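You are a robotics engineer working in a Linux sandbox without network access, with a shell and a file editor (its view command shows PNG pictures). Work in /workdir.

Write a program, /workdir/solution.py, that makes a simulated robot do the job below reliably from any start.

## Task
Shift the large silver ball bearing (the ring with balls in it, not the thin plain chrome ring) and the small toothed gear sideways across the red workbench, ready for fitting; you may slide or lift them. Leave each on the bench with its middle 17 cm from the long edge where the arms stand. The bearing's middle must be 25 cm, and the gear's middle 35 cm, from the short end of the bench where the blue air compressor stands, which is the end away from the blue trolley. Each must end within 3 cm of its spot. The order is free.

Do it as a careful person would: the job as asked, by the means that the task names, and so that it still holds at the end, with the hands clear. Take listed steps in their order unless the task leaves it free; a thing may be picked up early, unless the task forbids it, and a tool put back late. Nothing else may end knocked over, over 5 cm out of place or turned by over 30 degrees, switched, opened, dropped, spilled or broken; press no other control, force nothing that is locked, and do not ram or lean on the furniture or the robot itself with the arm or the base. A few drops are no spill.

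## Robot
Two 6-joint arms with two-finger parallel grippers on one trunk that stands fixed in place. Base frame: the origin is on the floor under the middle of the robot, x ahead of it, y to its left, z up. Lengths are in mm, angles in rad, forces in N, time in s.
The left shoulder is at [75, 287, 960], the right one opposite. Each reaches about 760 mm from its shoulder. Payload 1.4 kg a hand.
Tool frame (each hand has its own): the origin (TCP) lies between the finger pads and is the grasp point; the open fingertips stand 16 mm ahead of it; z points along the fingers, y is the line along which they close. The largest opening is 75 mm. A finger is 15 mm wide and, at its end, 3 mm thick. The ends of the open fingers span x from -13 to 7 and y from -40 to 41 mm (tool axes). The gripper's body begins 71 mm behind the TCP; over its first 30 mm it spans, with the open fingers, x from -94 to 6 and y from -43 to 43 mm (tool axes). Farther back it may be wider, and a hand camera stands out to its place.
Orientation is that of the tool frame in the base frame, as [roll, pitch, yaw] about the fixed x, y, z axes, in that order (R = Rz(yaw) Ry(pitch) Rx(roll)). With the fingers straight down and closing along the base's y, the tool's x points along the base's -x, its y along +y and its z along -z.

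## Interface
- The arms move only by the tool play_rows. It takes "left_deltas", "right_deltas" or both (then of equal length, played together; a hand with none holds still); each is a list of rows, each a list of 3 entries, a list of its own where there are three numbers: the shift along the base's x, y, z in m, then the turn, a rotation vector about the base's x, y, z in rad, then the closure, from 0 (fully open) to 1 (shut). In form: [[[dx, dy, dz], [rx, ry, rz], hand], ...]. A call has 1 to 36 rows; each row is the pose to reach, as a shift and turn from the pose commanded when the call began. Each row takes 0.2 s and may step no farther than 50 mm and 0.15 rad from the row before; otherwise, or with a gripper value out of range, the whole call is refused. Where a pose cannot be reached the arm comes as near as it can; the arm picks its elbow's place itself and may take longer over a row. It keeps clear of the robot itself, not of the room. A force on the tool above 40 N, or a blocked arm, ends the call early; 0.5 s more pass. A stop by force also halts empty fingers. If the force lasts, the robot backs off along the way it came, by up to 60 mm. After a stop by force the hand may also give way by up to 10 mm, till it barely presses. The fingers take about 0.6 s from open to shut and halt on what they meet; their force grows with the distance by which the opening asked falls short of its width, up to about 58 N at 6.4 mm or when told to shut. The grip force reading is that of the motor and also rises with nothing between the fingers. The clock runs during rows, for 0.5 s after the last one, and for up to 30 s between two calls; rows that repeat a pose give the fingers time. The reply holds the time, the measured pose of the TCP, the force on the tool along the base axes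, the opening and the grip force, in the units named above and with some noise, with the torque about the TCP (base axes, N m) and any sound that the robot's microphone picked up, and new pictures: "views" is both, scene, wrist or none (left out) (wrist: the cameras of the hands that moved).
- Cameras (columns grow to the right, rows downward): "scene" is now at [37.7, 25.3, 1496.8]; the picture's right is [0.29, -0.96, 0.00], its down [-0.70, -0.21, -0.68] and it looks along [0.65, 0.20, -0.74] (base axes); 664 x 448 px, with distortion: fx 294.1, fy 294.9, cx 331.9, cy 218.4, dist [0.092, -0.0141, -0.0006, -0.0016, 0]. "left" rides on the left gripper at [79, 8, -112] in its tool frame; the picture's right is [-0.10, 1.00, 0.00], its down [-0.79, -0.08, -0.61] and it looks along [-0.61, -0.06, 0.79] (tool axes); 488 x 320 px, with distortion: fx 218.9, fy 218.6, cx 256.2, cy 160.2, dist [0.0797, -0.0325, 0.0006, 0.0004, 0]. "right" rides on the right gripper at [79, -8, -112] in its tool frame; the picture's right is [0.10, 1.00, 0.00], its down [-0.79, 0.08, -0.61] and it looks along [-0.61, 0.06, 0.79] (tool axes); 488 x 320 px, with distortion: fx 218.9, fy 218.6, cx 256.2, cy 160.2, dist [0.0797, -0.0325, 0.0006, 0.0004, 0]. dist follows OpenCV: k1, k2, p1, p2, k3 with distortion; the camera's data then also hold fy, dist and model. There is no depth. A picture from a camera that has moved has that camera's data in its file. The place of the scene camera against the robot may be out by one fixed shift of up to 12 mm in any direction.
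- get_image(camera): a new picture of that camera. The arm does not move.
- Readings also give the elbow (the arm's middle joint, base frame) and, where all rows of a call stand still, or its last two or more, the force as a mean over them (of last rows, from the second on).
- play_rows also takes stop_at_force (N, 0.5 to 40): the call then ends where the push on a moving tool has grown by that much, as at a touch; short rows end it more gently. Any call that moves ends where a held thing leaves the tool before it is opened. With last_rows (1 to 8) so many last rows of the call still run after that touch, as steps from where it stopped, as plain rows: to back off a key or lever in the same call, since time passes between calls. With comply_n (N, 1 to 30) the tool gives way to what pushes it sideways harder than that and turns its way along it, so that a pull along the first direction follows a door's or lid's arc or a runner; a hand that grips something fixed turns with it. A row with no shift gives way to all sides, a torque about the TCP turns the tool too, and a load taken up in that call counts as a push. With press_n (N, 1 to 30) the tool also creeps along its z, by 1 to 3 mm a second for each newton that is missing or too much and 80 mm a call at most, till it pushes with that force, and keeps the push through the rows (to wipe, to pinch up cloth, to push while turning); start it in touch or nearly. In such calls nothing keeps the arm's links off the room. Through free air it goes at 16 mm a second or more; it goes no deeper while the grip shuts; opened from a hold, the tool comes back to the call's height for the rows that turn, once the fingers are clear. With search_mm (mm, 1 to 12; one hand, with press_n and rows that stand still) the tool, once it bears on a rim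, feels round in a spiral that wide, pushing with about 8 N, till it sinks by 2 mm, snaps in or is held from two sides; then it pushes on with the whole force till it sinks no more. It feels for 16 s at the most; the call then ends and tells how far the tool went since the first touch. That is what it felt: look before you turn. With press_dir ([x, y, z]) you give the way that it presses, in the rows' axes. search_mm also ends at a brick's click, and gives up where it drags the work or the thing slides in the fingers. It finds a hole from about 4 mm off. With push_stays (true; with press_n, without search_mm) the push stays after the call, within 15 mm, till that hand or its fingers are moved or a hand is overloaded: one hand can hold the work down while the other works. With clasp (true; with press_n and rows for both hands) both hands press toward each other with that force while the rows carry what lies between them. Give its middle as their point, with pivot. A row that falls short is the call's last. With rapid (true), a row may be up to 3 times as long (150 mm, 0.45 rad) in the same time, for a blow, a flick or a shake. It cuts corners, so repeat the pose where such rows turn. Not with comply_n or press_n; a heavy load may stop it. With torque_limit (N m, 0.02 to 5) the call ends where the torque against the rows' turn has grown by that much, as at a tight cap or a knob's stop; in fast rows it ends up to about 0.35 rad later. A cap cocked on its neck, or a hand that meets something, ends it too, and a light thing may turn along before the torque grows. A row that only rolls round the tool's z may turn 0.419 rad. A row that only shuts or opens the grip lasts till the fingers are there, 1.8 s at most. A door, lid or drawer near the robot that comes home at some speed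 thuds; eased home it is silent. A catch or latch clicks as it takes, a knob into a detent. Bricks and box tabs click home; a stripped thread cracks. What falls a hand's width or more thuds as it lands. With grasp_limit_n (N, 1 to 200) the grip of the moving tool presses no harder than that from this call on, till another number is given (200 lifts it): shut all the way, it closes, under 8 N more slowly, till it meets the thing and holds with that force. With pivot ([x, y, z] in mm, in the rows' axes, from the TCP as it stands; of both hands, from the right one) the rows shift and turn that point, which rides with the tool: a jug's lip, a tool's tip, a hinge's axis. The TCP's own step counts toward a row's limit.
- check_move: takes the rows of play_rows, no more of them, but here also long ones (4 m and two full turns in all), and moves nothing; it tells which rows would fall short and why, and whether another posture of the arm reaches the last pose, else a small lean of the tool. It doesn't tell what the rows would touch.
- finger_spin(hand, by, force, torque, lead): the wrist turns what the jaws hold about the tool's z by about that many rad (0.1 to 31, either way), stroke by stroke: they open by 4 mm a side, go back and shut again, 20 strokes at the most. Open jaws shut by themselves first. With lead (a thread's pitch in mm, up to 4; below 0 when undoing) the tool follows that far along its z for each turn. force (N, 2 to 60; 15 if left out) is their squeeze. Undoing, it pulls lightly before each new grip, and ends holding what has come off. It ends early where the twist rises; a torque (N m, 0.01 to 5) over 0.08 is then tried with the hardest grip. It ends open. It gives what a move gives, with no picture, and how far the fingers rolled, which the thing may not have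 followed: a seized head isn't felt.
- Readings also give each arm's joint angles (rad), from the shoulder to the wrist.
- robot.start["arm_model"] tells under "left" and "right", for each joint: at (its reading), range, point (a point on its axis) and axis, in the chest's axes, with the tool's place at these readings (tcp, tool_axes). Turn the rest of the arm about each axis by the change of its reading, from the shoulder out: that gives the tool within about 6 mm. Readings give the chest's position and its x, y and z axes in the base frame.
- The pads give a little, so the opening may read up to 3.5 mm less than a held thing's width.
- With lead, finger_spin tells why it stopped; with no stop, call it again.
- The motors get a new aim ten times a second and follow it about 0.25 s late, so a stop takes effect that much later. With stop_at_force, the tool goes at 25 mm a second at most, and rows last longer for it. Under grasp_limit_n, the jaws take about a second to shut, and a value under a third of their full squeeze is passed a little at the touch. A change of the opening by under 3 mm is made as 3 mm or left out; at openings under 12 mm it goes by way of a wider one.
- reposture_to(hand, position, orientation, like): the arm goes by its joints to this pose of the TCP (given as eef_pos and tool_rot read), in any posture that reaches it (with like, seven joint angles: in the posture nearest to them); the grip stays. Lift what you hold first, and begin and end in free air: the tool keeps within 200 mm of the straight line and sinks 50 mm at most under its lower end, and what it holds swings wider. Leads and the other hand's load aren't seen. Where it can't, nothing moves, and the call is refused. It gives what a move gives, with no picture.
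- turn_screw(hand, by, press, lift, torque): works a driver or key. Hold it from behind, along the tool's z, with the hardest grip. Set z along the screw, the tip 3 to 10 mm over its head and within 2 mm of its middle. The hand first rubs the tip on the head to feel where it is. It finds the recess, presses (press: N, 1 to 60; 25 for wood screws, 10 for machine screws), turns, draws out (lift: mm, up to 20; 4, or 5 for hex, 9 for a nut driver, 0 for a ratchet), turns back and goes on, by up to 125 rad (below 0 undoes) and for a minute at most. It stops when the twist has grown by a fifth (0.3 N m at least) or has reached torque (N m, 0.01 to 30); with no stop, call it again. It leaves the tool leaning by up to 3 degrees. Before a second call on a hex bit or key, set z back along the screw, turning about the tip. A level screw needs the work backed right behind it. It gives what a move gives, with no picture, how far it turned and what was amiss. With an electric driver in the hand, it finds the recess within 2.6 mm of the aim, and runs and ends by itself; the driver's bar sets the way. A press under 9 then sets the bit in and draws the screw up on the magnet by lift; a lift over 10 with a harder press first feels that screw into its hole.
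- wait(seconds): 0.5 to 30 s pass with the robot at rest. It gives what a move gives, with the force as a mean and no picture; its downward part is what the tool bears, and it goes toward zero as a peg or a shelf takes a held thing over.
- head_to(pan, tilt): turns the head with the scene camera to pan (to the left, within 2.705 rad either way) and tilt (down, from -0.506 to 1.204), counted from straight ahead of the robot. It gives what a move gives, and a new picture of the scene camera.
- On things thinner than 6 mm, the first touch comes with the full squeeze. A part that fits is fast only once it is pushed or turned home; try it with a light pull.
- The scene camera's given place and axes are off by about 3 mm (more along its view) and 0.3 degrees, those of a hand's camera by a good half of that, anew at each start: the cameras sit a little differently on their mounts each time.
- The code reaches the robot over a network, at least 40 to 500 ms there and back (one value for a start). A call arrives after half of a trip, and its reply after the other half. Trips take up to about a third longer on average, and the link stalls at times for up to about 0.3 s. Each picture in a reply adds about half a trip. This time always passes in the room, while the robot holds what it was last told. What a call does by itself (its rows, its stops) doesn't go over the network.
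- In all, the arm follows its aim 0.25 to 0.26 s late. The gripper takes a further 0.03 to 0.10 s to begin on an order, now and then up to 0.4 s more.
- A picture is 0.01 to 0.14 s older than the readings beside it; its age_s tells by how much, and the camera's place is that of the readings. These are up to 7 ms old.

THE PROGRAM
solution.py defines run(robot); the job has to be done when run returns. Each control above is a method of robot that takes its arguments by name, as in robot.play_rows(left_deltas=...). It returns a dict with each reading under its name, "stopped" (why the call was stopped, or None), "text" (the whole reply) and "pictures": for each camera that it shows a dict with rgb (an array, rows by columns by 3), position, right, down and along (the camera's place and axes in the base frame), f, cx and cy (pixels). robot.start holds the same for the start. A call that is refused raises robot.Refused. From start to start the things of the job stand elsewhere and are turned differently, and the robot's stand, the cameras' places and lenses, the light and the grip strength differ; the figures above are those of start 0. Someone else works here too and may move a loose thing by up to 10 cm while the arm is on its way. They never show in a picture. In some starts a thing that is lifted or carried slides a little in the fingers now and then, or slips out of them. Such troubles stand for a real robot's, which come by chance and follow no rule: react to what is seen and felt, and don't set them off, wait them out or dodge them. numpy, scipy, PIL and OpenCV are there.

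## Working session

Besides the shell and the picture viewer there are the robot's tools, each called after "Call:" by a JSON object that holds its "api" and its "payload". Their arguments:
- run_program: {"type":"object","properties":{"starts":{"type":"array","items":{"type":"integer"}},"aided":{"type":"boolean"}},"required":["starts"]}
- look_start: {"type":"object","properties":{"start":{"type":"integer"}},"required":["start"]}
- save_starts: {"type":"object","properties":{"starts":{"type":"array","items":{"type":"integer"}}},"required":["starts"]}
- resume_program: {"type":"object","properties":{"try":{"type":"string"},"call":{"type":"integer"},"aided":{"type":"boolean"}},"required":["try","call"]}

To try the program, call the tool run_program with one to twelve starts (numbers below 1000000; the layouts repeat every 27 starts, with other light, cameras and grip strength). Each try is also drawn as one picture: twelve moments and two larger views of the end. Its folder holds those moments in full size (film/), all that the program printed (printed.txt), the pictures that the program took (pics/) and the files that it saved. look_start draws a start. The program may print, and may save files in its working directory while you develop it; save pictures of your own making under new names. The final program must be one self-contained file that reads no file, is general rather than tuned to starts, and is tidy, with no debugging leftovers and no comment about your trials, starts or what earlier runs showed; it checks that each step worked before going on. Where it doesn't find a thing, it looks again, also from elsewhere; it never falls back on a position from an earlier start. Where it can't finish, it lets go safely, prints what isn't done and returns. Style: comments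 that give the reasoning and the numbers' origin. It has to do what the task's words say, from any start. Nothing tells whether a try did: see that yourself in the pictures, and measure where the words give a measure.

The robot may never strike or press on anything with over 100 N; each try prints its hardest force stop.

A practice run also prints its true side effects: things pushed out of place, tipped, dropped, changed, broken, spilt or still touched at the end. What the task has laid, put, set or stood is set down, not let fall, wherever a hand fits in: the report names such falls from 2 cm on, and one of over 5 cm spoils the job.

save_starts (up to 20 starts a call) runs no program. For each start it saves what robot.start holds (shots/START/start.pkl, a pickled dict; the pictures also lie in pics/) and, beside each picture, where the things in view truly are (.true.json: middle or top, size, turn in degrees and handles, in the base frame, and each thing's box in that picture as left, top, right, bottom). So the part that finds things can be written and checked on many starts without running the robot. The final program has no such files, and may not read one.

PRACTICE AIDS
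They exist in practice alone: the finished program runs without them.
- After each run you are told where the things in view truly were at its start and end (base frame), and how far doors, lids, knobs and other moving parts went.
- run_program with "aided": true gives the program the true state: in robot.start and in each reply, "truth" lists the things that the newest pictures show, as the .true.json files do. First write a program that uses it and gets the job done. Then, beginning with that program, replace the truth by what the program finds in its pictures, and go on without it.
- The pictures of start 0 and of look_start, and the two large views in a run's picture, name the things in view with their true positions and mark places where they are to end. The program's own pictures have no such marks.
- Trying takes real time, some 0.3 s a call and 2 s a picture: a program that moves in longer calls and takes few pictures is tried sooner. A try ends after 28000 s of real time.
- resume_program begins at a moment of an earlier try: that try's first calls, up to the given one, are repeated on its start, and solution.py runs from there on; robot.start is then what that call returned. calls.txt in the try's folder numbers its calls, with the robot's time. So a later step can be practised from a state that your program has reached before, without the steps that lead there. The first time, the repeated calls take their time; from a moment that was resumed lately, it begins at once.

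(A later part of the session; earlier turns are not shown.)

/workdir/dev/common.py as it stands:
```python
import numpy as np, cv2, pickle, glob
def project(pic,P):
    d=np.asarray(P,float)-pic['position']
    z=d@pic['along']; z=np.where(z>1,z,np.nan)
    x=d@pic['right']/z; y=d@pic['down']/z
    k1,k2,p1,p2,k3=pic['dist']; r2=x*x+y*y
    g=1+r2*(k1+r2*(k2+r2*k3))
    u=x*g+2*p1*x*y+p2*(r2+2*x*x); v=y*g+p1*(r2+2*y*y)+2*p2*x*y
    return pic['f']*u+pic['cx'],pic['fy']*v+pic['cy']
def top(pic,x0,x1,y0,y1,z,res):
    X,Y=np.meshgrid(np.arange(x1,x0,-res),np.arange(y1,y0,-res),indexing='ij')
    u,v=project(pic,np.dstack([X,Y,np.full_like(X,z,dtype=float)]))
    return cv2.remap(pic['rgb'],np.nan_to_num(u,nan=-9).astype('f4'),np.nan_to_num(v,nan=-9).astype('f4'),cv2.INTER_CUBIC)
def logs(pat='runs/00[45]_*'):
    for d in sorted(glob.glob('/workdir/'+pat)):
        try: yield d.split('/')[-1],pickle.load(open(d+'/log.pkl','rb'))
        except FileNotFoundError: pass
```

```bash
cd /workdir/dev; cat > main.py <<'E'
"""Shift the ball bearing and the gear to their spots on the red workbench.

The job is a loop of looking and acting. With both arms swung aside, the head
camera measures the bench's corner and the two parts. One hand then makes one
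move: it closes in on a part under its own camera, carries it low over the bench
and sets it down. The parts lie before the right arm and their spots before the
left one, so a part is mostly set down midway for the other hand. A part that
someone has moved, that slipped or that landed wide is simply found at the next
look and taken from there.

Lengths are in mm, angles in rad, places in the base frame unless noted.
"""
from collections import namedtuple

import cv2
import numpy as np
from scipy.ndimage import (distance_transform_edt, gaussian_filter1d, map_coordinates,
                           maximum_filter)
from scipy.optimize import least_squares
from scipy.spatial.transform import Rotation
from scipy.special import erf

# The task: (from the long edge at the arms, from the compressor's end). The
# bearing comes first, since its spot lies beyond the gear's.
SPOTS = {"bearing": (170.0, 250.0), "gear": (170.0, 350.0)}
ALLOWED = 30.0
GOOD_ENOUGH = ALLOWED / 2  # the other half is left for the head camera's errors
MAX_MOVES = 20             # four do the job; the rest is for mishaps

# The furniture and the parts, as measured. The bench's height only scales the
# head camera's view: each hand sees and feels the height for itself.
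BENCH_Z = 850.0
PART_HEIGHT = 14.0
# Bright bands of each top face: (inner radius, outer radius, brightness). The
# bearing shows two races with the balls between, the gear a hub and its teeth.
# The plain chrome collar is listed only so that it isn't taken for either.
FACES = {
    "bearing": ((10.0, 14.0, 1.0), (14.0, 19.7, 0.1), (19.7, 23.5, 1.0)),
    "gear": ((10.1, 16.3, 1.0), (16.3, 21.0, 0.3)),
    "collar": ((25.0, 31.0, 1.0),),
}
RADIUS = {kind: bands[-1][1] for kind, bands in FACES.items()}
MIN_MATCH = 0.7  # correlation with such a pattern; the real faces give 0.8 and more

# The hand leans, its fingers pointing away from the shoulder. At 20 degrees the
# wedge-shaped fingertips stand upright and the gripper's body keeps back from the
# bottles behind the spots. More lean gives more reach; at 35 degrees the camera
# under the hand is still 40 mm above the bench.
LEANS = np.radians([20.0, 25.0, 30.0, 35.0])
GRIP_POINT = np.array([0.0, 0.0, 7.0])  # tool frame: where the pads meet a part lying flat
GRIP_FORCE = 30.0                       # N: steel parts of some 100 g, on small pads
CARRY_HEIGHT = 14.0                     # clear of the bench, yet a slip is no real fall
# In free air, joint friction leaves the tool up to 8 mm above a falling command.
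# A greater lag means that it rests on the bench, with about 5 N.
TOUCH_LAG = 10.0

UP = np.array([0.0, 0.0, 1.0])
Ring = namedtuple("Ring", "kind match top normal")
Plan = namedtuple("Plan", "cost arm lean twist path")


class Mishap(Exception):
    """A step didn't work out: let go, look again and plan anew."""


# ---------------------------------------------------------------- pictures

def project(pic, points):
    """Pixel columns and rows of points; those far outside the view get -9."""
    offset = points - pic["position"]
    depth = np.maximum(offset @ pic["along"], 1e-3)
    x, y = offset @ pic["right"] / depth, offset @ pic["down"] / depth
    r2 = x * x + y * y
    k1, k2, p1, p2, k3 = pic["dist"]
    gain = 1 + r2 * (k1 + r2 * (k2 + r2 * k3))
    u = pic["f"] * (x * gain + 2 * p1 * x * y + p2 * (r2 + 2 * x * x)) + pic["cx"]
    v = pic["fy"] * (y * gain + p1 * (r2 + 2 * y * y) + 2 * p2 * x * y) + pic["cy"]
    outside = r2 > 3  # past the picture's corners, where the lens model folds back
    return np.where(outside, -9, u), np.where(outside, -9, v)


def mesh(first, second):
    return np.dstack(np.meshgrid(first, second, indexing="ij"))


def top_view(pic, xy, z):
    """The picture as seen from straight above on a grid at height z; black where unseen."""
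    u, v = project(pic, np.dstack([xy, np.full(xy.shape[:2], z)]))
    return cv2.remap(pic["rgb"].astype(np.float32), u.astype(np.float32),
                     v.astype(np.float32), cv2.INTER_LINEAR)


def yellowness(view):
    """log(green / blue). The bench's red paint and grey stains are alike in it,
    while the brown floor lies about 0.4 higher and the blue compressor 0.5 lower."""
    smooth = cv2.GaussianBlur(view, (0, 0), 1.0) + 2
    return np.log(smooth[..., 1] / smooth[..., 2])


def face_pattern(kind, radii, pic, place):
    """Brightness of a face at these radii, blurred as this camera shows it there."""
    blur = 0.3 + 0.6 * np.linalg.norm(place - pic["position"]) / pic["f"]  # bevel + 0.6 px
    step = lambda edge: 0.5 * erf((radii - edge) / (blur * np.sqrt(2)))
    return sum(level * (step(inner) - step(outer)) for inner, outer, level in FACES[kind])


def fit_ring(pic, kind, guess, close_up):
    """Fit a face's pattern to the picture near the guessed middle of its top.

    Close up, its apparent size and oval also give its distance (to about 2 mm) and
    its normal (to about 1 degree). From afar both are held as guessed.
    """
    green = pic["rgb"][..., 1].astype(float)  # the sharpest channel; red paint is dark in it
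    polar = mesh(np.arange(4, RADIUS[kind] + 5, 0.75), np.arange(48) * np.pi / 24)
    radii, angles = polar.reshape(-1, 2).T
    disc = radii[:, None] * np.column_stack([np.cos(angles), np.sin(angles), 0 * angles])
    unit = lambda a: (a - a.mean()) / (np.linalg.norm(a - a.mean()) + 1e-6)
    pattern = unit(face_pattern(kind, radii, pic, guess))
    eye, hold = pic["position"], 0.002 if close_up else 1.0

    def pose(p):  # shift in mm, distance in percent, lean in steps of about a degree
        top = eye + (guess + [p[0], p[1], 0] - eye) * (1 + p[2] / 100)
        return top, Rotation.from_rotvec([p[3] / 50, p[4] / 50, 0]).as_matrix()

    def misfit(p):
        top, turn = pose(p)
        u, v = project(pic, top + disc @ turn.T)
        return np.append(unit(map_coordinates(green, [v, u], order=1)) - pattern, hold * p[2:])

    def slopes(p):  # steps wide enough to span the picture's grain
        return np.column_stack([(misfit(p + d) - misfit(p - d)) / 0.5 for d in np.eye(5) / 4])

    fit = least_squares(misfit, np.zeros(5), slopes, max_nfev=30, ftol=1e-4)
    top, turn = pose(fit.x)
    return Ring(kind, 1 - fit.cost, top, turn[:, 2])  # for unit vectors, that is the correlation


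def find_part(pic, kind, xy, z, close_up):
    """The best ring of this kind with its top near height z on the even grid xy, or None."""
    green = np.ascontiguousarray(top_view(pic, xy, z)[..., 1])
    pitch = np.linalg.norm(xy[0, 1] - xy[0, 0])
    half = int((RADIUS[kind] + 5) / pitch)
    span = pitch * np.arange(-half, half + 1)
    pattern = face_pattern(kind, np.linalg.norm(mesh(span, span), axis=2), pic,
                           np.append(xy.mean(axis=(0, 1)), z))
    score = np.pad(cv2.matchTemplate(green, pattern.astype(np.float32), cv2.TM_CCOEFF_NORMED), half)
    # Bare metal is far brighter than the bench; this rules out patterns in the stains.
    metal = maximum_filter(green, half) > 1.5 * np.median(green)
    peaks = np.argwhere((score == maximum_filter(score, half)) & (score > 0.4) & metal)
    rings = []
    for i, j in sorted(peaks, key=lambda p: -score[p[0], p[1]])[:4]:
        fits = [fit_ring(pic, other, np.append(xy[i, j], z), close_up) for other in FACES]
        best = max(fits, key=lambda ring: ring.match)
        if best.kind == kind and best.match >= MIN_MATCH:
            rings.append(best)
    return max(rings, key=lambda ring: ring.match, default=None)


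# ---------------------------------------------------------------- the bench

class Bench:
    """The bench's own frame: depth from the near edge, length from the compressor's end."""

    def __init__(self, corner, angle):
        self.corner = np.asarray(corner, float)
        self.axes = np.array([[np.cos(angle), np.sin(angle)], [np.sin(angle), -np.cos(angle)]])

    def to_base(self, local):
        return self.corner + np.asarray(local) @ self.axes

    def to_local(self, xy):
        return (xy - self.corner) @ self.axes.T


def find_near_edge(pic):
    """The line x = slope * y + offset where the shaded front face meets the top, or None."""
    xs, ys = np.arange(120.0, 640.0, 2), np.arange(-450.0, 330.0, 3)  # before both arms
    view = top_view(pic, mesh(xs, ys), BENCH_Z)
    shade = np.log(view[..., 1] + view[..., 2] + 8)
    rise = gaussian_filter1d(gaussian_filter1d(shade, 3, axis=1), 1.5, axis=0, order=1)
    columns = np.arange(len(ys))

    def rise_along(slope, offsets):
        rows = (offsets[:, None] + slope * ys - xs[0]) / 2
        return map_coordinates(rise, [rows, np.broadcast_to(columns, rows.shape)], order=1)

    # The median along each line ignores the legs and things lying near the edge.
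    slopes = np.arange(-0.3, 0.301, 0.01)
    strength = np.array([np.median(rise_along(slope, xs), axis=1) for slope in slopes])
    i, j = np.unravel_index(strength.argmax(), strength.shape)
    near = xs[j] + np.arange(-8, 8.1, 0.5)
    edge = near[rise_along(slopes[i], near).argmax(axis=0)] + slopes[i] * ys
    keep = np.ones(len(ys), bool)
    for limit in (5, 3, 3):
        slope, offset = np.polyfit(ys[keep], edge[keep], 1)
        keep = np.abs(edge - slope * ys - offset) < limit
        if keep.mean() < 0.5:
            return None
    return slope, offset


def find_bench(pic):
    """The Bench, if this picture shows its near edge and the end at the compressor."""
    line = find_near_edge(pic)
    if line is None:
        return None
    slope, offset = line
    ahead = Bench([offset, 0], -np.arctan(slope))  # lengths count from straight ahead for now
    depths, lengths = np.arange(16.0, 420.0, 2), np.arange(200.0, -1000.0, -2)
    view = top_view(pic, ahead.to_base(mesh(depths, lengths)), BENCH_Z)
    front, middle = depths < 200, lengths > -200  # the strip that is free of bottles
    red, green, _ = view[front][:, middle].mean(axis=(0, 1))
    tint = yellowness(view)
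    tint -= np.median(tint[front][:, middle])
    # Going left, the top ends where the tint strays by half the floor's step for 40 mm on end.
    stray = np.median(np.abs(tint[front]), axis=0)
    ends = np.flatnonzero(np.convolve(stray > 0.15, np.ones(20), "valid") == 20)
    if red < 1.1 * green or not len(ends) or ends[0] < 6:
        return None
    around = slice(ends[0] - 6, ends[0] + 7)
    ramp = np.maximum.accumulate(stray[around])
    end = np.interp((ramp[0] + ramp[-1]) / 2, ramp, lengths[around])
    # It is the end that the task means if blue (500 cells are 20 cm^2) shows beyond it.
    blue = (tint < -0.25) & (view[..., 2] > 1.3 * view[..., 0])
    if blue[:, lengths < end].sum() < 500:
        return None
    return Bench(ahead.to_base([0, end]), -np.arctan(slope))


class Survey:
    """What one head picture tells of the bench within reach: the parts and the clutter."""

    PITCH = 1.5
    DEPTHS = np.arange(-45.0, 430.0, PITCH)
    LENGTHS = np.arange(0.0, 1150.0, PITCH)

    def __init__(self, pic, bench):
        self.bench = bench
        self.grid = bench.to_base(mesh(self.DEPTHS, self.LENGTHS))
        rings = [find_part(pic, kind, self.grid, BENCH_Z + PART_HEIGHT, close_up=False)
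                 for kind in SPOTS]
        self.parts = {ring.kind: ring.top[:2] for ring in rings if ring}
        # Clutter is whatever is twice as bright as the top or of another tint, specks aside.
        view = top_view(pic, self.grid, BENCH_Z + PART_HEIGHT / 2)
        top = mesh(self.DEPTHS, self.LENGTHS).min(axis=2) > 15
        tint, green = yellowness(view), view[..., 1]
        odd = (green > 2 * np.median(green[top])) | (np.abs(tint - np.median(tint[top])) > 0.35)
        self.clutter = cv2.morphologyEx((odd & top).astype(np.uint8), cv2.MORPH_OPEN,
                                        np.ones((3, 3), np.uint8)) > 0

    def spot(self, kind):
        return self.bench.to_base(SPOTS[kind])

    def miss(self, kind):
        return np.linalg.norm(self.parts[kind] - self.spot(kind))

    def room_for(self, kind):
        """A function that gives the distance from points to all things but this part."""
        taken = self.clutter.copy()
        for other, middle in self.parts.items():
            distance = np.linalg.norm(self.grid - middle, axis=2)
            if other == kind:
                taken[distance < RADIUS[other] + 12] = False  # with its flank and glare
        for other, middle in self.parts.items():
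            if other != kind:
                taken[np.linalg.norm(self.grid - middle, axis=2) < RADIUS[other]] = True
        distances = distance_transform_edt(~taken) * self.PITCH

        def room(xy):
            cell = (self.bench.to_local(xy) - [self.DEPTHS[0], self.LENGTHS[0]]) / self.PITCH
            return map_coordinates(distances, cell.reshape(-1, 2).T, order=1,
                                   mode="nearest").reshape(xy.shape[:-1])
        return room


def look_round(robot):
    """A Survey with both parts in it if any view of the head gives one, else the best one."""
    bench, best = None, None
    # Straight ahead shows it all; the other views change what is hidden and what glares.
    for pan, tilt in ((0.0, 1.0), (0.35, 0.9), (-0.35, 0.9), (0.0, 0.75), (0.0, 1.15)):
        pic = robot.head_to(pan=pan, tilt=tilt)["pictures"]["scene"]
        bench = find_bench(pic) or bench
        if bench is None:
            continue
        survey = Survey(pic, bench)
        if len(survey.parts) == len(SPOTS):
            return survey
        if best is None or len(survey.parts) > len(best.parts):
            best = survey
    return best


# ---------------------------------------------------------------- the arms

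def tool_axes(heading, lean):
    """Orientation with the fingers leaning from straight down toward the heading."""
    out = np.array([np.cos(heading), np.sin(heading), 0.0])
    z = np.sin(lean) * out - np.cos(lean) * UP
    x = -np.cos(lean) * out - np.sin(lean) * UP
    return np.column_stack([x, np.cross(z, x), z])


class Arm:
    """One arm. Rows count from the commanded pose, so that is tracked as `aim`."""

    # From the arm's model: upper arm and forearm are 264 and 252 mm; the elbow is
    # kept 25 degrees short of straight. The wrist's axes cross at WRIST (tool frame),
    # 74 mm on from the forearm's end; the shoulder is 20 mm off the arm's turning axis.
    STRETCH = 504.0
    WRIST = np.array([-44.0, 0.0, -166.0])
    # Between moves the hand stays this near its turning axis and this high, which is
    # about how it starts: short of the bench's clutter and well above the parts.
    TUCKED, TUCKED_Z = 260.0, BENCH_Z + 160

    def __init__(self, robot, side):
        self.robot, self.side = robot, side
        chest = np.array(robot.start["chest position"])
        self.base = chest[:2] + robot.start["arm_model"][side]["point"][0][:2]
        self.shoulder_z = chest[2]
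        self.closure = 0.0
        self.read(robot.start)
        self.aim = self.position, self.axes
        self.aim_known = True

    def read(self, reply):
        self.position = np.array(reply[f"{self.side}_eef_pos"])
        self.axes = Rotation.from_euler("xyz", reply[f"{self.side}_tool_rot"]).as_matrix()
        self.opening = reply[f"{self.side}_grip_width"]

    def bearing_to(self, xy):
        return np.arctan2(xy[1] - self.base[1], xy[0] - self.base[0])

    def axes_at(self, xy, lean, twist):
        return tool_axes(self.bearing_to(xy) + twist, lean)

    def reaches(self, xy, lean, twist=0.0):
        """Whether the hand can hold a part there, at carrying height."""
        axes = self.axes_at(xy, lean, twist)
        grip = np.append(xy, BENCH_Z + PART_HEIGHT / 2 + CARRY_HEIGHT)
        wrist = grip + axes @ (self.WRIST - GRIP_POINT)
        radius = np.linalg.norm(wrist[:2] - self.base)
        link = np.array([axes[:2, 2] @ (wrist[:2] - self.base) / radius, axes[2, 2]])
        forearm_end = [radius - 20, wrist[2] - self.shoulder_z] - 74 * link / np.linalg.norm(link)
        return radius > 150 and np.linalg.norm(forearm_end) < self.STRETCH

    def play(self, poses, step=35.0, rest=1, **options):
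        """Go through (position, axes) poses at `step` mm a row, then rest for some rows."""
        targets, (start, turned) = [], self.aim
        for position, axes in poses:
            turn = Rotation.from_matrix(axes @ turned.T).as_rotvec()
            count = int(max(np.linalg.norm(position - start) / step, np.linalg.norm(turn) / 0.12)) + 1
            targets += [(start + (position - start) * share,
                         Rotation.from_rotvec(turn * share).as_matrix() @ turned)
                        for share in np.arange(1, count + 1) / count]
            start, turned = position, axes
        targets += [(start, turned)] * rest
        while targets:
            batch, targets = targets[:36], targets[36:]
            rows = [[((position - self.aim[0]) / 1000).tolist(),
                     Rotation.from_matrix(axes @ self.aim[1].T).as_rotvec().tolist(), self.closure]
                    for position, axes in batch]
            reply = self.robot.play_rows(**{f"{self.side}_deltas": rows}, **options)
            self.read(reply)
            self.aim = batch[-1]
            # Friction and a touch explain a lag of up to 25 mm; more is a blocked arm.
            if reply["stopped"] or np.linalg.norm(self.position - self.aim[0]) > 35:
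                self.aim, self.aim_known = (self.position, self.axes), False
                raise Mishap(f"the {self.side} arm stopped: {reply['stopped'] or 'it fell short'}")
        return reply

    def shift(self, offset, **options):
        return self.play([(self.aim[0] + offset, self.aim[1])], **options)

    def set_grip(self, closure):
        self.closure = closure
        self.play([], rest=6, grasp_limit_n=GRIP_FORCE)  # the jaws take about a second

    def lower_to_bench(self, touch_z):
        """Sink slowly to the height where a touch is expected, and on till it is felt."""
        drop = self.aim[0][2] - touch_z + TOUCH_LAG
        for _ in range(5):
            self.shift(-drop * UP, step=6, rest=2)
            if self.position[2] - self.aim[0][2] >= TOUCH_LAG - 1:
                return
            drop = 4.0
        raise Mishap("the bench wasn't felt where it should be")

    def tucked_poses(self, heading):
        """Poses that draw the hand in and swing it round the arm's axis to this heading."""
        now = self.bearing_to(self.aim[0])
        facing = np.arctan2(-self.aim[1][0, 1], self.aim[1][1, 1])
        poses = []
        for share in np.linspace(0, 1, int(abs(heading - now) / 0.12) + 2):
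            angle = now + share * (heading - now)
            xy = self.base + self.TUCKED * np.array([np.cos(angle), np.sin(angle)])
            poses.append((np.append(xy, self.TUCKED_Z),
                          tool_axes(facing + share * (heading - facing), np.radians(10))))
        return poses

    def withdraw(self):
        """Let go on the bench, back off and swing out of the head camera's view."""
        if self.closure:
            self.set_grip(0.0)
        if self.aim[0][2] < BENCH_Z + 90:
            self.shift(25 * UP, step=10, rest=0)
            self.shift(-70 * self.aim[1][:, 2], rest=0)
        self.play(self.tucked_poses(np.sign(self.base[1]) * np.radians(55)))
        if not self.aim_known:  # tucked in, the reading is within 3 mm of the command
            self.aim, self.aim_known = (self.position, self.axes), True


# ---------------------------------------------------------------- planning

def best_path(survey, room, start, goal, reachable):
    """(cost, points) of the best low path with at most one bend that the arm can follow."""
    bench = survey.bench
    first, last = sorted(bench.to_local(np.array([start, goal]))[:, 1])
    bends = bench.to_base(mesh(np.arange(60.0, 241.0, 20), np.arange(first - 40, last + 41, 20)))
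    bends = np.array([(start + goal) / 2] + [b for b in bends.reshape(-1, 2) if reachable(b)])
    share = np.linspace(0, 1, 25)[:, None]
    points = np.concatenate([start + share * (bends[:, None] - start),
                             bends[:, None] + share * (goal - bends[:, None])], axis=1)
    depth = bench.to_local(points)[..., 0]
    # A held part and its fingers need 32 mm, and 28 more for errors. Keep 80 mm in from
    # the edge, so that a slip stays on the bench, and no deeper than just past the
    # spots: tall things stand behind them, and a clear jug hardly shows in a picture.
    trouble = (np.maximum(0, 60 - room(points)) ** 2 / 20 + np.maximum(0, 80 - depth) ** 2 / 400
               + np.maximum(0, depth - 190) ** 2 / 800)
    steps = np.linalg.norm(np.diff(points, axis=1), axis=2)
    cost = (steps * (1 + trouble[:, 1:])).sum(axis=1)
    return cost.min(), [start, bends[cost.argmin()], goal]


def finger_room(arm, room, xy, twist):
    """Distance from the open fingers at this place to the nearest other thing."""
    side = arm.axes_at(xy, 0.0, twist)[:2, 1]
    return room(xy + np.outer([-41, -30, 30, 41], side)).min()


def plan_carry(arm, survey, room, start, goal, leans):
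    """The best Plan for this arm to take a part from start to goal, or None."""
    options = []
    for twist in np.radians([0, 15, -15, 30, -30, 45, -45, 60, -60]):
        # The lean can't change on the way: the part has to come down flat.
        lean = next((a for a in leans if arm.reaches(start, a, twist) and arm.reaches(goal, a, twist)), None)
        gap = min(finger_room(arm, room, xy, twist) for xy in (start, goal))
        if lean is not None and gap > 8:  # half a finger's width
            options.append((20 * max(0, 25 - gap) + 100 * abs(twist) + 400 * lean, lean, twist))
    if not options:
        return None
    awkward, lean, twist = min(options)
    cost, path = best_path(survey, room, start, goal, lambda xy: arm.reaches(xy, lean, twist))
    return Plan(awkward + cost, arm, lean, twist, path)


def plan_move(arms, survey, kind):
    """The next move of this part: to its spot, or else to where the other hand can take it."""
    start, goal, room = survey.parts[kind], survey.spot(kind), survey.room_for(kind)
    if room(goal) < RADIUS[kind] + 5:
        return None

    def direct(leans):
        plans = [plan_carry(arm, survey, room, start, goal, leans) for arm in arms]
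        return min(filter(None, plans), key=lambda plan: plan.cost, default=None)

    def relayed():
        best = (np.inf, None)
        # Both arms reach best near the robot's middle plane, not deep into the bench.
        middle = survey.bench.to_local(np.zeros(2))[1]
        places = survey.bench.to_base(mesh([90.0, 130.0, 170.0], middle + np.arange(-90.0, 91.0, 45)))
        for place in places.reshape(-1, 2):
            for giver, taker in (arms, arms[::-1]):
                second = room(place) > 60 and plan_carry(taker, survey, room, place, goal, LEANS)
                first = second and plan_carry(giver, survey, room, start, place, LEANS)
                if first and first.cost + second.cost < best[0]:
                    best = (first.cost + second.cost, first)
        return best[1]

    # A steep lean spoils the hand camera's view, so a relay is preferred to it.
    return direct(LEANS[:-1]) or relayed() or direct(LEANS)


# ---------------------------------------------------------------- one move

def sight(arm, reply, kind, expected):
    """The part as the hand's camera sees it, within about 30 mm of its expected top."""
    span = np.arange(-60.0, 61.0)
    xy = expected[:2] + mesh(span, span)
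    ring = find_part(reply["pictures"][arm.side], kind, xy, expected[2], close_up=True)
    if ring is None:
        ring = find_part(arm.robot.get_image(camera=arm.side)["pictures"][arm.side],
                         kind, xy, expected[2], close_up=True)
    if ring is None:
        raise Mishap(f"the {kind} isn't where it was seen")
    return ring


def pick_up(plan, kind):
    """Close in on the part and grip it. Returns its Ring as last seen and the hand's trim.

    The hand's read pose is off by millimetres and degrees, but its camera shares that
    error with its fingers. So the part as that camera sees it is the right thing to aim
    at, and the part's normal tells how to trim the hand to get both fingertips level.
    """
    arm, start = plan.arm, plan.path[0]
    square = arm.axes_at(start, plan.lean, plan.twist)
    axes, top = square, np.append(start, BENCH_Z + PART_HEIGHT)

    def grip_position():
        # The fingertips' lowest corner is 7 mm along the tool's x and 16 mm along its z.
        height = 16 * np.cos(plan.lean) + 7 * np.sin(plan.lean) - PART_HEIGHT
        return np.append((top - axes @ GRIP_POINT)[:2], top[2] + height)

    def offset():
        """From the pads to the part: along the heading, and along the closing line."""
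        gap = (top - arm.position - arm.axes @ GRIP_POINT)[:2]
        side = square[:2, 1]
        return abs(gap @ [side[1], -side[0]]), abs(gap @ side)

    # From 90 mm back the camera sees all round the part. 30 mm above the grip the
    # fingertips still pass over it.
    hover = grip_position() - 90 * axes[:, 2]
    reply = arm.play(arm.tucked_poses(arm.bearing_to(start))[1:] + [(hover, axes)], views="wrist")
    ring = sight(arm, reply, kind, top)
    top, trim = ring.top, np.cross(UP, ring.normal)
    if np.linalg.norm(trim) < np.radians(8):  # more than the arm's error: the part isn't flat
        axes = Rotation.from_rotvec(trim).as_matrix() @ square
    reply = arm.play([(grip_position() + 24 * UP, axes)], step=25, views="wrist")

    for _ in range(3):
        top = sight(arm, reply, kind, top).top
        arm.shift(np.append((grip_position() - arm.position)[:2], 0), rest=0)
        arm.lower_to_bench(grip_position()[2])
        top = sight(arm, arm.robot.get_image(camera=arm.side), kind, top).top
        ahead, aside = offset()
        # The pads are 15 mm wide and must span the part's middle; sideways the jaws
        # centre it. A hand that is too high has come down on something.
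        if ahead < 5 and aside < 9 and arm.position[2] < grip_position()[2] + 7:
            break
        reply = arm.play([(np.append(arm.aim[0][:2], grip_position()[2] + 30), axes)],
                         step=10, views="wrist")
    else:
        raise Mishap(f"the fingers don't get round the {kind}")
    arm.set_grip(1.0)
    check_held(arm, kind)
    return top, square.T @ axes


def check_held(arm, kind):
    # The pads give by up to 3.5 mm, and may sit between the gear's teeth.
    if not -8 < arm.opening - 2 * RADIUS[kind] < 3:
        raise Mishap(f"the {kind} isn't in the fingers")


def move_part(plan, kind):
    arm = plan.arm
    top, trim = pick_up(plan, kind)
    touch_z = arm.position[2]
    # The same part, placed by the head and by the hand, ties the two frames together.
    head_to_hand = top[:2] - plan.path[0]

    def pose(xy, z):
        axes = arm.axes_at(xy, plan.lean, plan.twist) @ trim
        return np.append(xy + head_to_hand - (axes @ GRIP_POINT)[:2], z), axes

    # Lifting, the arm trails its command by about 6 mm.
    z = touch_z + CARRY_HEIGHT + 6
    arm.shift((z - arm.aim[0][2]) * UP, step=8)
    for start, end in zip(plan.path, plan.path[1:]):
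        # Stages of 100 mm at most: check the grip and mend the height after each.
        for xy in np.linspace(start, end, int(np.linalg.norm(end - start) / 100) + 2)[1:]:
            check_held(arm, kind)
            z += np.clip(0.6 * (touch_z + CARRY_HEIGHT - arm.position[2]), -4, 4)
            arm.play([pose(xy, z)], step=20)
    check_held(arm, kind)
    arm.lower_to_bench(touch_z)
    check_held(arm, kind)
    arm.set_grip(0.0)


def retire(arm):
    """Get the hand clear. Whatever it may still hold is first lowered onto the bench."""
    for _ in range(3):
        try:
            if arm.closure and 30 < arm.opening < 55 and arm.position[2] < BENCH_Z + 60:
                arm.lower_to_bench(BENCH_Z + 18)
        except Mishap as mishap:
            print(mishap)
        try:
            arm.withdraw()
            return True
        except Mishap as mishap:
            print(mishap)
    return False


def run(robot):
    arms = [Arm(robot, side) for side in ("left", "right")]
    if not all([retire(arm) for arm in arms]):
        print("Not done: the arms can't be swung aside; neither part was moved.")
        return
    for moves in range(MAX_MOVES + 1):
        survey = look_round(robot)
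        if survey is None:
            print("Not done: the bench's corner can't be seen, so the spots are unknown.")
            return
        astray = [kind for kind in survey.parts if survey.miss(kind) > GOOD_ENOUGH]
        plans = ((kind, plan_move(arms, survey, kind)) for kind in astray)
        kind, plan = next(((kind, plan) for kind, plan in plans if plan), (None, None))
        if plan is None or moves == MAX_MOVES:
            break
        try:
            move_part(plan, kind)
        except (Mishap, robot.Refused) as mishap:
            print(f"Looking again: {mishap}")
        if not retire(plan.arm):
            print(f"Not done: the {plan.arm.side} arm is stuck, and the parts are unchecked.")
            return
    for kind in SPOTS:
        if kind not in survey.parts:
            print(f"Not done: the {kind} can't be found.")
        else:
            state = "Done" if survey.miss(kind) <= ALLOWED else "Not done"
            print(f"{state}: the {kind} lies {survey.miss(kind):.0f} mm from its spot.")
E
cat > wrap.py <<'E'


# ---- dev wrapper
import pickle as _pk, time as _tm
_run = run
_NOTES = []
def _trace(name, fmt):
    f = globals()[name]
    def g(*a, **k):
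        r = f(*a, **k)
        _NOTES.append(fmt(r, *a, **k))
        return r
    globals()[name] = g
_r = lambda a, n=0: np.round(np.asarray(a, float), n).tolist()
_trace('look_round', lambda s, *a: 'SURVEY none' if s is None else f'SURVEY corner {_r(s.bench.corner)} ' + ' '.join(f'{k} {_r(v)} miss {s.miss(k):.0f}' for k, v in s.parts.items()))
_trace('plan_move', lambda p, arms, s, k: f'PLAN {k} ' + ('none' if p is None else f'{p.arm.side} lean {np.degrees(p.lean):.0f} twist {np.degrees(p.twist):.0f} {_r(p.path)}'))
_trace('sight', lambda r, arm, rep, k, e: f'  sight {r.match:.2f} top {_r(r.top,1)} n {_r(np.degrees(r.normal[:2]),1)} rel {_r(r.top-arm.position-arm.axes@GRIP_POINT,1)}')
class _Rec:
    def __init__(s, r): s.r, s.start, s.Refused, s.log = r, r.start, r.Refused, []
    def __getattr__(s, n):
        def f(**k):
            o = getattr(s.r, n)(**k)
            s.log.append((n, k, o))
            h = 'left' if 'left_deltas' in k else 'right' if 'right_deltas' in k else None
            if h: _NOTES.append(f"   #{len(s.log)} t{o['t']} {h[0]} n{len(k[h+'_deltas'])} d{_r(np.array(k[h+'_deltas'][-1][0])*1000)} p{o[h+'_eef_pos']} F{o[h+'_wrist_force']} w{o[h+'_grip_width']} g{o[h+'_grip_force']} {o['stopped'] or ''} {[v for q,v in o.items() if 'sound' in q or 'hear' in q] or ''}")
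            return o
        return f
def run(robot):
    rec = _Rec(robot); t = _tm.process_time()
    try: _run(rec)
    finally:
        _pk.dump((robot.start, rec.log), open('rec.pkl', 'wb'))
        open('notes.txt', 'w').write('\n'.join(_NOTES) + f'\ncpu {_tm.process_time()-t:.1f}\n')
E
cat > v5.py <<'E'
from common import logs
import main as M, numpy as np, time, cv2
N={'large ball bearing':'bearing','small gearbox gear':'gear'}
ims=[]
for n,L in logs('runs/005*'):
    for tag,o in L:
        if tag!='head': continue
        pic=o['pictures']['scene']; T={t['name']:t for t in o['truth']}
        t=time.time(); b=M.find_bench(pic); t1=time.time()
        if b is None: print(n,o['head pan, tilt'],'no bench'); continue
        s=M.Survey(pic,b); t2=time.time()
        if 'red workbench' in T: tb=T['red workbench']['top']
        c=np.array([tb[0]-365,tb[1]+775])
        out=f"{n} {o['head pan, tilt'][0]:5.2f} corner {np.round(b.corner-c,1)} ang {np.degrees(np.arctan2(b.axes[0,1],b.axes[0,0])):.2f}"
        for k,v in N.items():
            if k in T and v in s.parts:
                e=s.parts[v]-T[k]['centre'][:2]; out+=f" {v} {np.round(e,1)} rel {np.round(b.to_local(s.parts[v])-(T[k]['centre'][:2]-c)*[1,-1],1)}"
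            else: out+=f' {v} MISSING {k in T}'
        if abs(o['head pan, tilt'][0])<.1:
            v=np.clip(M.top_view(pic,s.grid,857)*1.5,0,255).astype('u1'); v[s.clutter]=v[s.clutter]//2+np.array([0,120,0],'u1'); ims.append(v[::-1,:,::-1])
            print(out,f'{t1-t:.2f} {t2-t1:.2f}')
        else: print(out)
cv2.imwrite('/workdir/m.png',np.vstack([np.hstack(ims[i:i+2]) for i in range(0,len(ims),2)]))
E
python3 v5.py
```

```text
005_start1  0.50 corner [7.8 4.3] ang -0.27 bearing [3.  6.9] rel [-1.  -3.4] gear [4.7 4.7] rel [-0.1 -1.6]
005_start1 -0.45 corner [12.9 -1.9] ang -0.23 bearing [ 9.7 -0. ] rel [-0.1 -2.6] gear [11.9 -1.7] rel [ 1.5 -1.3]
005_start1  0.00 corner [11.6  1.7] ang -0.31 bearing [7.3 4. ] rel [ 0.1 -3.3] gear [9.1 2.2] rel [ 1.  -1.8] 0.15 0.76
005_start11  0.50 corner [-6.9  9.3] ang 0.22 bearing [-4.6 13.4] rel [-0.5 -3.8] gear [-4.7 13.7] rel [-0.7 -3.5]
005_start11 -0.45 corner [-2.9  9.1] ang 0.22 bearing [ 0.3 11.8] rel [ 0.3 -2.3] gear [ 0.7 12. ] rel [ 0.6 -2. ]
005_start11  0.00 corner [-3.7  9.9] ang 0.15 bearing [-2.3 13.2] rel [-0.6 -3.1] gear [-2.  13.5] rel [-0.3 -3. ] 0.15 0.92
005_start16  0.50 corner [-10.   -8.4] ang 0.00 bearing [-9.5 -5.7] rel [ 0.5 -2.7] gear [-8.6 -6.6] rel [ 1.4 -1.7]
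005_start16 -0.45 corner [-12.   -8.3] ang 0.00 bearing [-10.7  -3.4] rel [ 1.3 -5. ] gear [-10.7  -3.9] rel [ 1.2 -4.4]
005_start16  0.00 corner [-10.8  -8.4] ang -0.07 bearing [-10.5  -4.4] rel [ 1.1 -4. ] gear [-10.2  -5.1] rel [ 1.5 -3.5] 0.15 0.82
005_start2  0.50 corner [ 3.2 -4.7] ang -0.19 bearing [ 0.6 -0.3] rel [-0.1 -4.9] gear [ 1.  -0.8] rel [ 0.6 -4.5]
005_start2 -0.45 corner [ 5.2 -9.5] ang -0.12 bearing [ 3.6 -4.7] rel [-0.  -5.1] gear [ 4.2 -5. ] rel [ 0.8 -4.9]
005_start2  0.00 corner [ 5.1 -6.4] ang -0.16 bearing [ 2.8 -2.3] rel [-0.1 -4.5] gear [ 3.  -2.6] rel [ 0.3 -4.3] 0.15 0.78
005_start23  0.50 corner [1.  2.7] ang 0.08 bearing [2.1 6. ] rel [ 0.2 -3. ] gear [3.6 5.5] rel [ 1.3 -2.6]
005_start23 [-0.449, 1.0] no bench
005_start23  0.00 corner [-1.  -1.1] ang 0.16 bearing [1.1 3.9] rel [ 0.3 -4.5] gear [2.9 3.5] rel [ 1.5 -4.2] 0.14 0.84
005_start3  0.50 corner [-2.  -1.7] ang 0.00 bearing [-2.5  0.8] rel [-0.5 -2.4] gear [-1.2 -0.5] rel [ 0.8 -1.2]
005_start3 -0.45 corner [ 0. -8.] ang -0.00 bearing [ 1.5 -4.7] rel [ 1.5 -3.2] gear [ 2.5 -5.5] rel [ 2.5 -2.5]
005_start3 -0.00 corner [-1.8 -4.9] ang 0.15 bearing [ 0.6 -2. ] rel [ 0.3 -2.6] gear [ 1.5 -3.2] rel [ 1.3 -1.2] 0.15 0.82
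005_start6  0.50 corner [-3.1  6. ] ang 0.37 bearing [1.8 7.3] rel [ 0.7 -1.1] gear [3.2 6.8] rel [ 1.5 -0.1]
005_start6 [-0.449, 1.0] no bench
005_start6  0.00 corner [-3.2  6.1] ang 0.27 bearing [0.9 8.4] rel [ 1.  -2.1] gear [2.1 8.2] rel [ 1.7 -1.6] 0.14 0.82
005_start8  0.50 corner [-5.5 -4.2] ang 0.43 bearing [-1.1  0.5] rel [-0.5 -3.2] gear [0.7 1.8] rel [ 0.6 -4.4]
005_start8 [-0.449, 1.0] no bench
005_start8  0.00 corner [-5.1 -5.4] ang 0.46 bearing [-0.4  0.3] rel [-0.6 -4.1] gear [ 1.5 -0. ] rel [ 0.5 -3.7] 0.14 0.81
```

View /workdir/m.png

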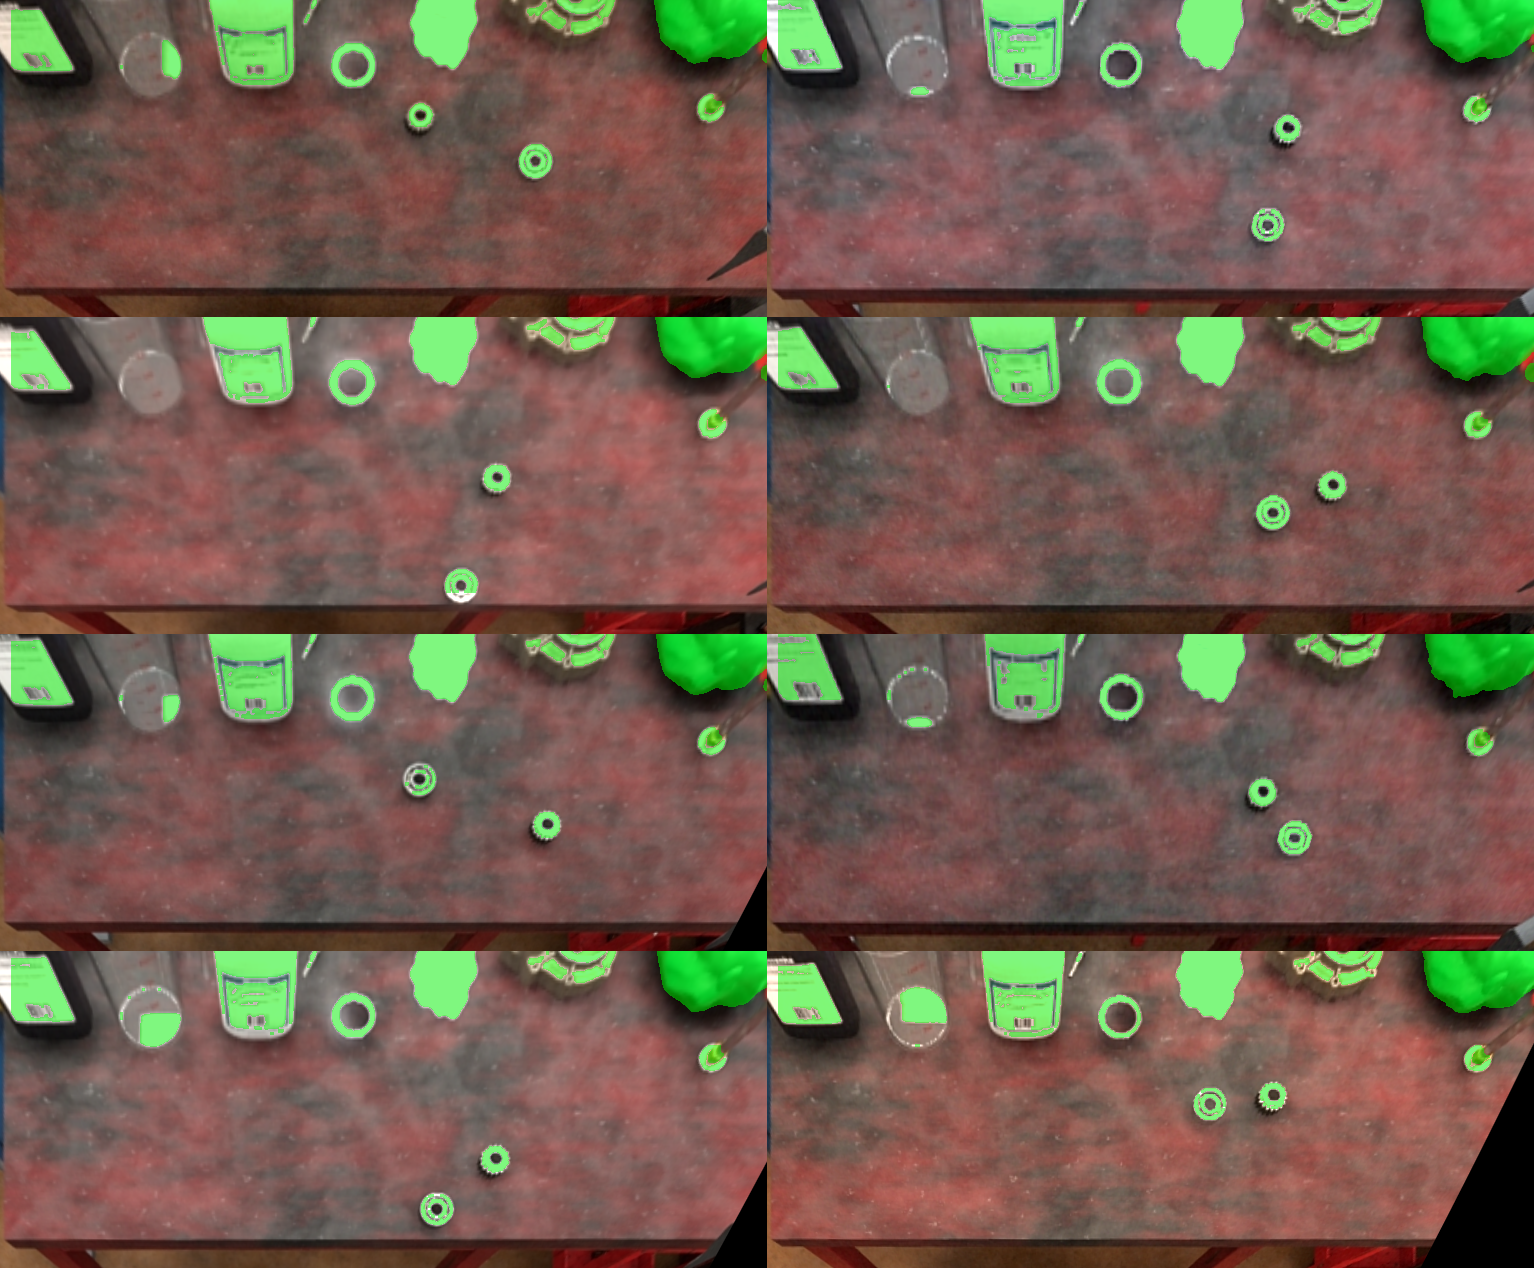

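```bash
cd /workdir; cat dev/main.py dev/wrap.py > solution.py; cat > dev/v6.py <<'E'
from common import logs
import main as M, numpy as np, time, pickle, json
class R: pass
r=R(); r.start=pickle.load(open('../shots/0/start.pkl','rb'))
arms=[M.Arm(r,s) for s in ('left','right')]
for n,L in logs('runs/005*'):
    o=[o for tag,o in L if tag=='head'][2]; pic=o['pictures']['scene']
    s=M.Survey(pic,M.find_bench(pic)); print(n)
    for k in M.SPOTS:
        for i in range(3):
            if s.miss(k)<1: break
            t=time.time(); p=M.plan_move(arms,s,k)
            if p is None: print(' none'); break
            print(' ',k,p.arm.side,round(np.degrees(p.lean)),round(np.degrees(p.twist)),np.round(p.path).tolist(),f'{time.time()-t:.1f}s')
            s.clutter[np.linalg.norm(s.grid-s.parts[k],axis=2)<36]=False
            s.parts[k]=p.path[-1]
E
cd dev; python3 v6.py
```

```text
005_start1
  bearing right 20 0 [[480.0, -348.0], [459.0, -78.0], [469.0, 42.0]] 0.4s
  bearing left 20 0 [[469.0, 42.0], [470.0, 122.0], [470.0, 201.0]] 0.0s
  gear right 30 0 [[549.0, -178.0], [498.0, -159.0], [470.0, 101.0]] 0.0s
005_start11
  bearing right 20 0 [[476.0, -337.0], [477.0, -190.0], [478.0, -44.0]] 0.3s
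  bearing left 20 0 [[478.0, -44.0], [517.0, 58.0], [557.0, 160.0]] 0.0s
  gear right 25 0 [[620.0, -366.0], [588.0, -338.0], [517.0, 1.0]] 0.3s
  gear left 25 0 [[517.0, 1.0], [537.0, 31.0], [557.0, 60.0]] 0.0s
005_start16
  bearing left 25 0 [[303.0, -197.0], [358.0, -179.0], [449.0, 241.0]] 0.0s
  gear right 20 0 [[463.0, -251.0], [456.0, -103.0], [449.0, 44.0]] 0.5s
  gear left 20 0 [[449.0, 44.0], [449.0, 93.0], [449.0, 141.0]] 0.0s
005_start2
  bearing right 20 0 [[425.0, -262.0], [444.0, -109.0], [464.0, 44.0]] 0.4s
  bearing left 20 0 [[464.0, 44.0], [464.0, 143.0], [464.0, 243.0]] 0.0s
  gear right 20 0 [[466.0, -352.0], [465.0, -154.0], [464.0, 44.0]] 0.5s
  gear left 20 0 [[464.0, 44.0], [464.0, 93.0], [464.0, 143.0]] 0.0s
005_start23
  bearing right 20 0 [[547.0, -177.0], [480.0, 6.0], [470.0, 46.0]] 0.3s
  bearing left 20 0 [[470.0, 46.0], [490.0, 123.0], [510.0, 199.0]] 0.0s
  gear right 20 0 [[481.0, -367.0], [476.0, -206.0], [470.0, -44.0]] 0.5s
  gear left 20 0 [[470.0, -44.0], [490.0, 28.0], [510.0, 99.0]] 0.0s
005_start3
  bearing right 20 0 [[509.0, -391.0], [490.0, -339.0], [479.0, 1.0]] 0.4s
  bearing left 20 0 [[479.0, 1.0], [519.0, 73.0], [559.0, 146.0]] 0.0s
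  gear right 20 0 [[577.0, -344.0], [528.0, -194.0], [479.0, -44.0]] 0.4s
  gear left 25 0 [[479.0, -44.0], [519.0, 1.0], [559.0, 46.0]] 0.0s
005_start6
  bearing right 20 0 [[379.0, -246.0], [420.0, -223.0], [469.0, -43.0]] 0.4s
  bearing left 20 0 [[469.0, -43.0], [488.0, 57.0], [508.0, 157.0]] 0.0s
  gear right 30 0 [[454.0, -333.0], [481.0, -138.0], [508.0, 57.0]] 0.0s
005_start8
  bearing right 20 0 [[486.0, -265.0], [469.0, -111.0], [458.0, 49.0]] 0.5s
  bearing left 20 0 [[458.0, 49.0], [457.0, 97.0], [457.0, 146.0]] 0.0s
  gear right 20 0 [[500.0, -359.0], [470.0, -294.0], [458.0, 46.0]] 0.0s
```

Call:
{"api": "run_program", "payload": {"starts": [0,11]}}

```text
start 0: the program ran to its end; ended at 302 s after 83 calls; force stops 0; side effects: none; picture: runs/006_start0/film.png
truly, at the start (base frame, mm): large ball bearing middle [456.0, -146.0, 857.0], turned 167.0 degrees; red workbench top [655.0, -275.0, 850.0], turned 90.0 degrees; small gearbox gear middle [536.0, -259.0, 857.0], turned -155.0 degrees; air valve middle [562.0, -551.0, 976.0], turned to 0.0 degrees (shut 0.0, open 90.0); degreaser spray trigger middle [620.0, 74.0, 1075.0], turned to -0.0 degrees (shut 0.0, open 20.0); degreaser spray middle [620.0, 110.0, 985.0], turned 90.0 degrees; chrome collar middle [610.0, -30.0, 860.0], turned 90.0 degrees; measuring jug middle [630.0, 260.0, 922.0], turned -70.0 degrees
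truly, at the end (base frame, mm): large ball bearing middle [456.0, -146.0, 857.0], turned 167.0 degrees; red workbench top [655.0, -275.0, 850.0], turned 90.0 degrees; small gearbox gear middle [536.0, -259.0, 857.0], turned -155.0 degrees; air valve middle [562.0, -551.0, 976.0], turned to 0.0 degrees (shut 0.0, open 90.0); lid middle [620.0, 420.0, 1065.0], turned 90.0 degrees; motor oil bottle middle [620.0, 420.0, 961.0], turned 90.0 degrees
truly, parts that move: air valve turns from 0 (shut) to 90 (open) degrees: 0 at the start, 0 to 0 on the way, 0 at the end; degreaser spray trigger turns from 0 (shut) to 20 (open) degrees: -0 at the start, -0 to -0 on the way, -0 at the end
Looking again: the bearing isn't where it was seen
Looking again: the bearing isn't where it was seen
Looking again: the bearing isn't where it was seen
Looking again: the bearing isn't where it was seen
Looking again: the bearing isn't where it was seen
Looking again: the bearing isn't where it was seen
Looking again: the bearing isn't where it was seen
Looking again: the bearing isn't where it was seen
Looking again: the bearing isn't where it was seen
Looking again: the bearing isn't where it was seen
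Looking again: the bearing isn't where it was seen
Looking again: the bearing isn't where it was seen
Looking again: the bearing isn't where it was seen
Looking again: the bearing isn't where it was seen
Looking again: the bearing isn't where it was seen
Looking again: the bearing isn't where it was seen
Looking again: the bearing isn't where it was seen
Looking again: the bearing isn't where it was seen
Looking again: the bearing isn't where it was seen
Looking again: the bearing isn't where it was seen
Not done: the bearing lies 387 mm from its spot.
Not done: the gear lies 406 mm from its spot.

start 11: the program ran to its end; ended at 251 s after 123 calls; force stops 0; side effects: none; picture: runs/006_start11/film.png
truly, at the start (base frame, mm): large ball bearing middle [478.0, -350.0, 857.0], turned -45.0 degrees; red workbench top [755.0, -375.0, 850.0], turned 90.0 degrees; small gearbox gear middle [622.0, -380.0, 857.0], turned -119.0 degrees; lid middle [720.0, 320.0, 1065.0], turned 90.0 degrees; motor oil bottle middle [720.0, 320.0, 961.0], turned 90.0 degrees
truly, at the end (base frame, mm): large ball bearing middle [555.0, 148.0, 857.0], turned 20.0 degrees; red workbench top [755.0, -375.0, 850.0], turned 90.0 degrees; small gearbox gear middle [546.0, 56.0, 857.0], turned -80.0 degrees
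truly, parts that move: air valve turns from 0 (shut) to 90 (open) degrees: 0 at the start, 0 to 0 on the way, 0 at the end; degreaser spray trigger turns from 0 (shut) to 20 (open) degrees: -0 at the start, -0 to -0 on the way, -0 at the end
Looking again: the fingers don't get round the gear
Looking again: the fingers don't get round the gear
Done: the bearing lies 6 mm from its spot.
Done: the gear lies 14 mm from its spot.
```

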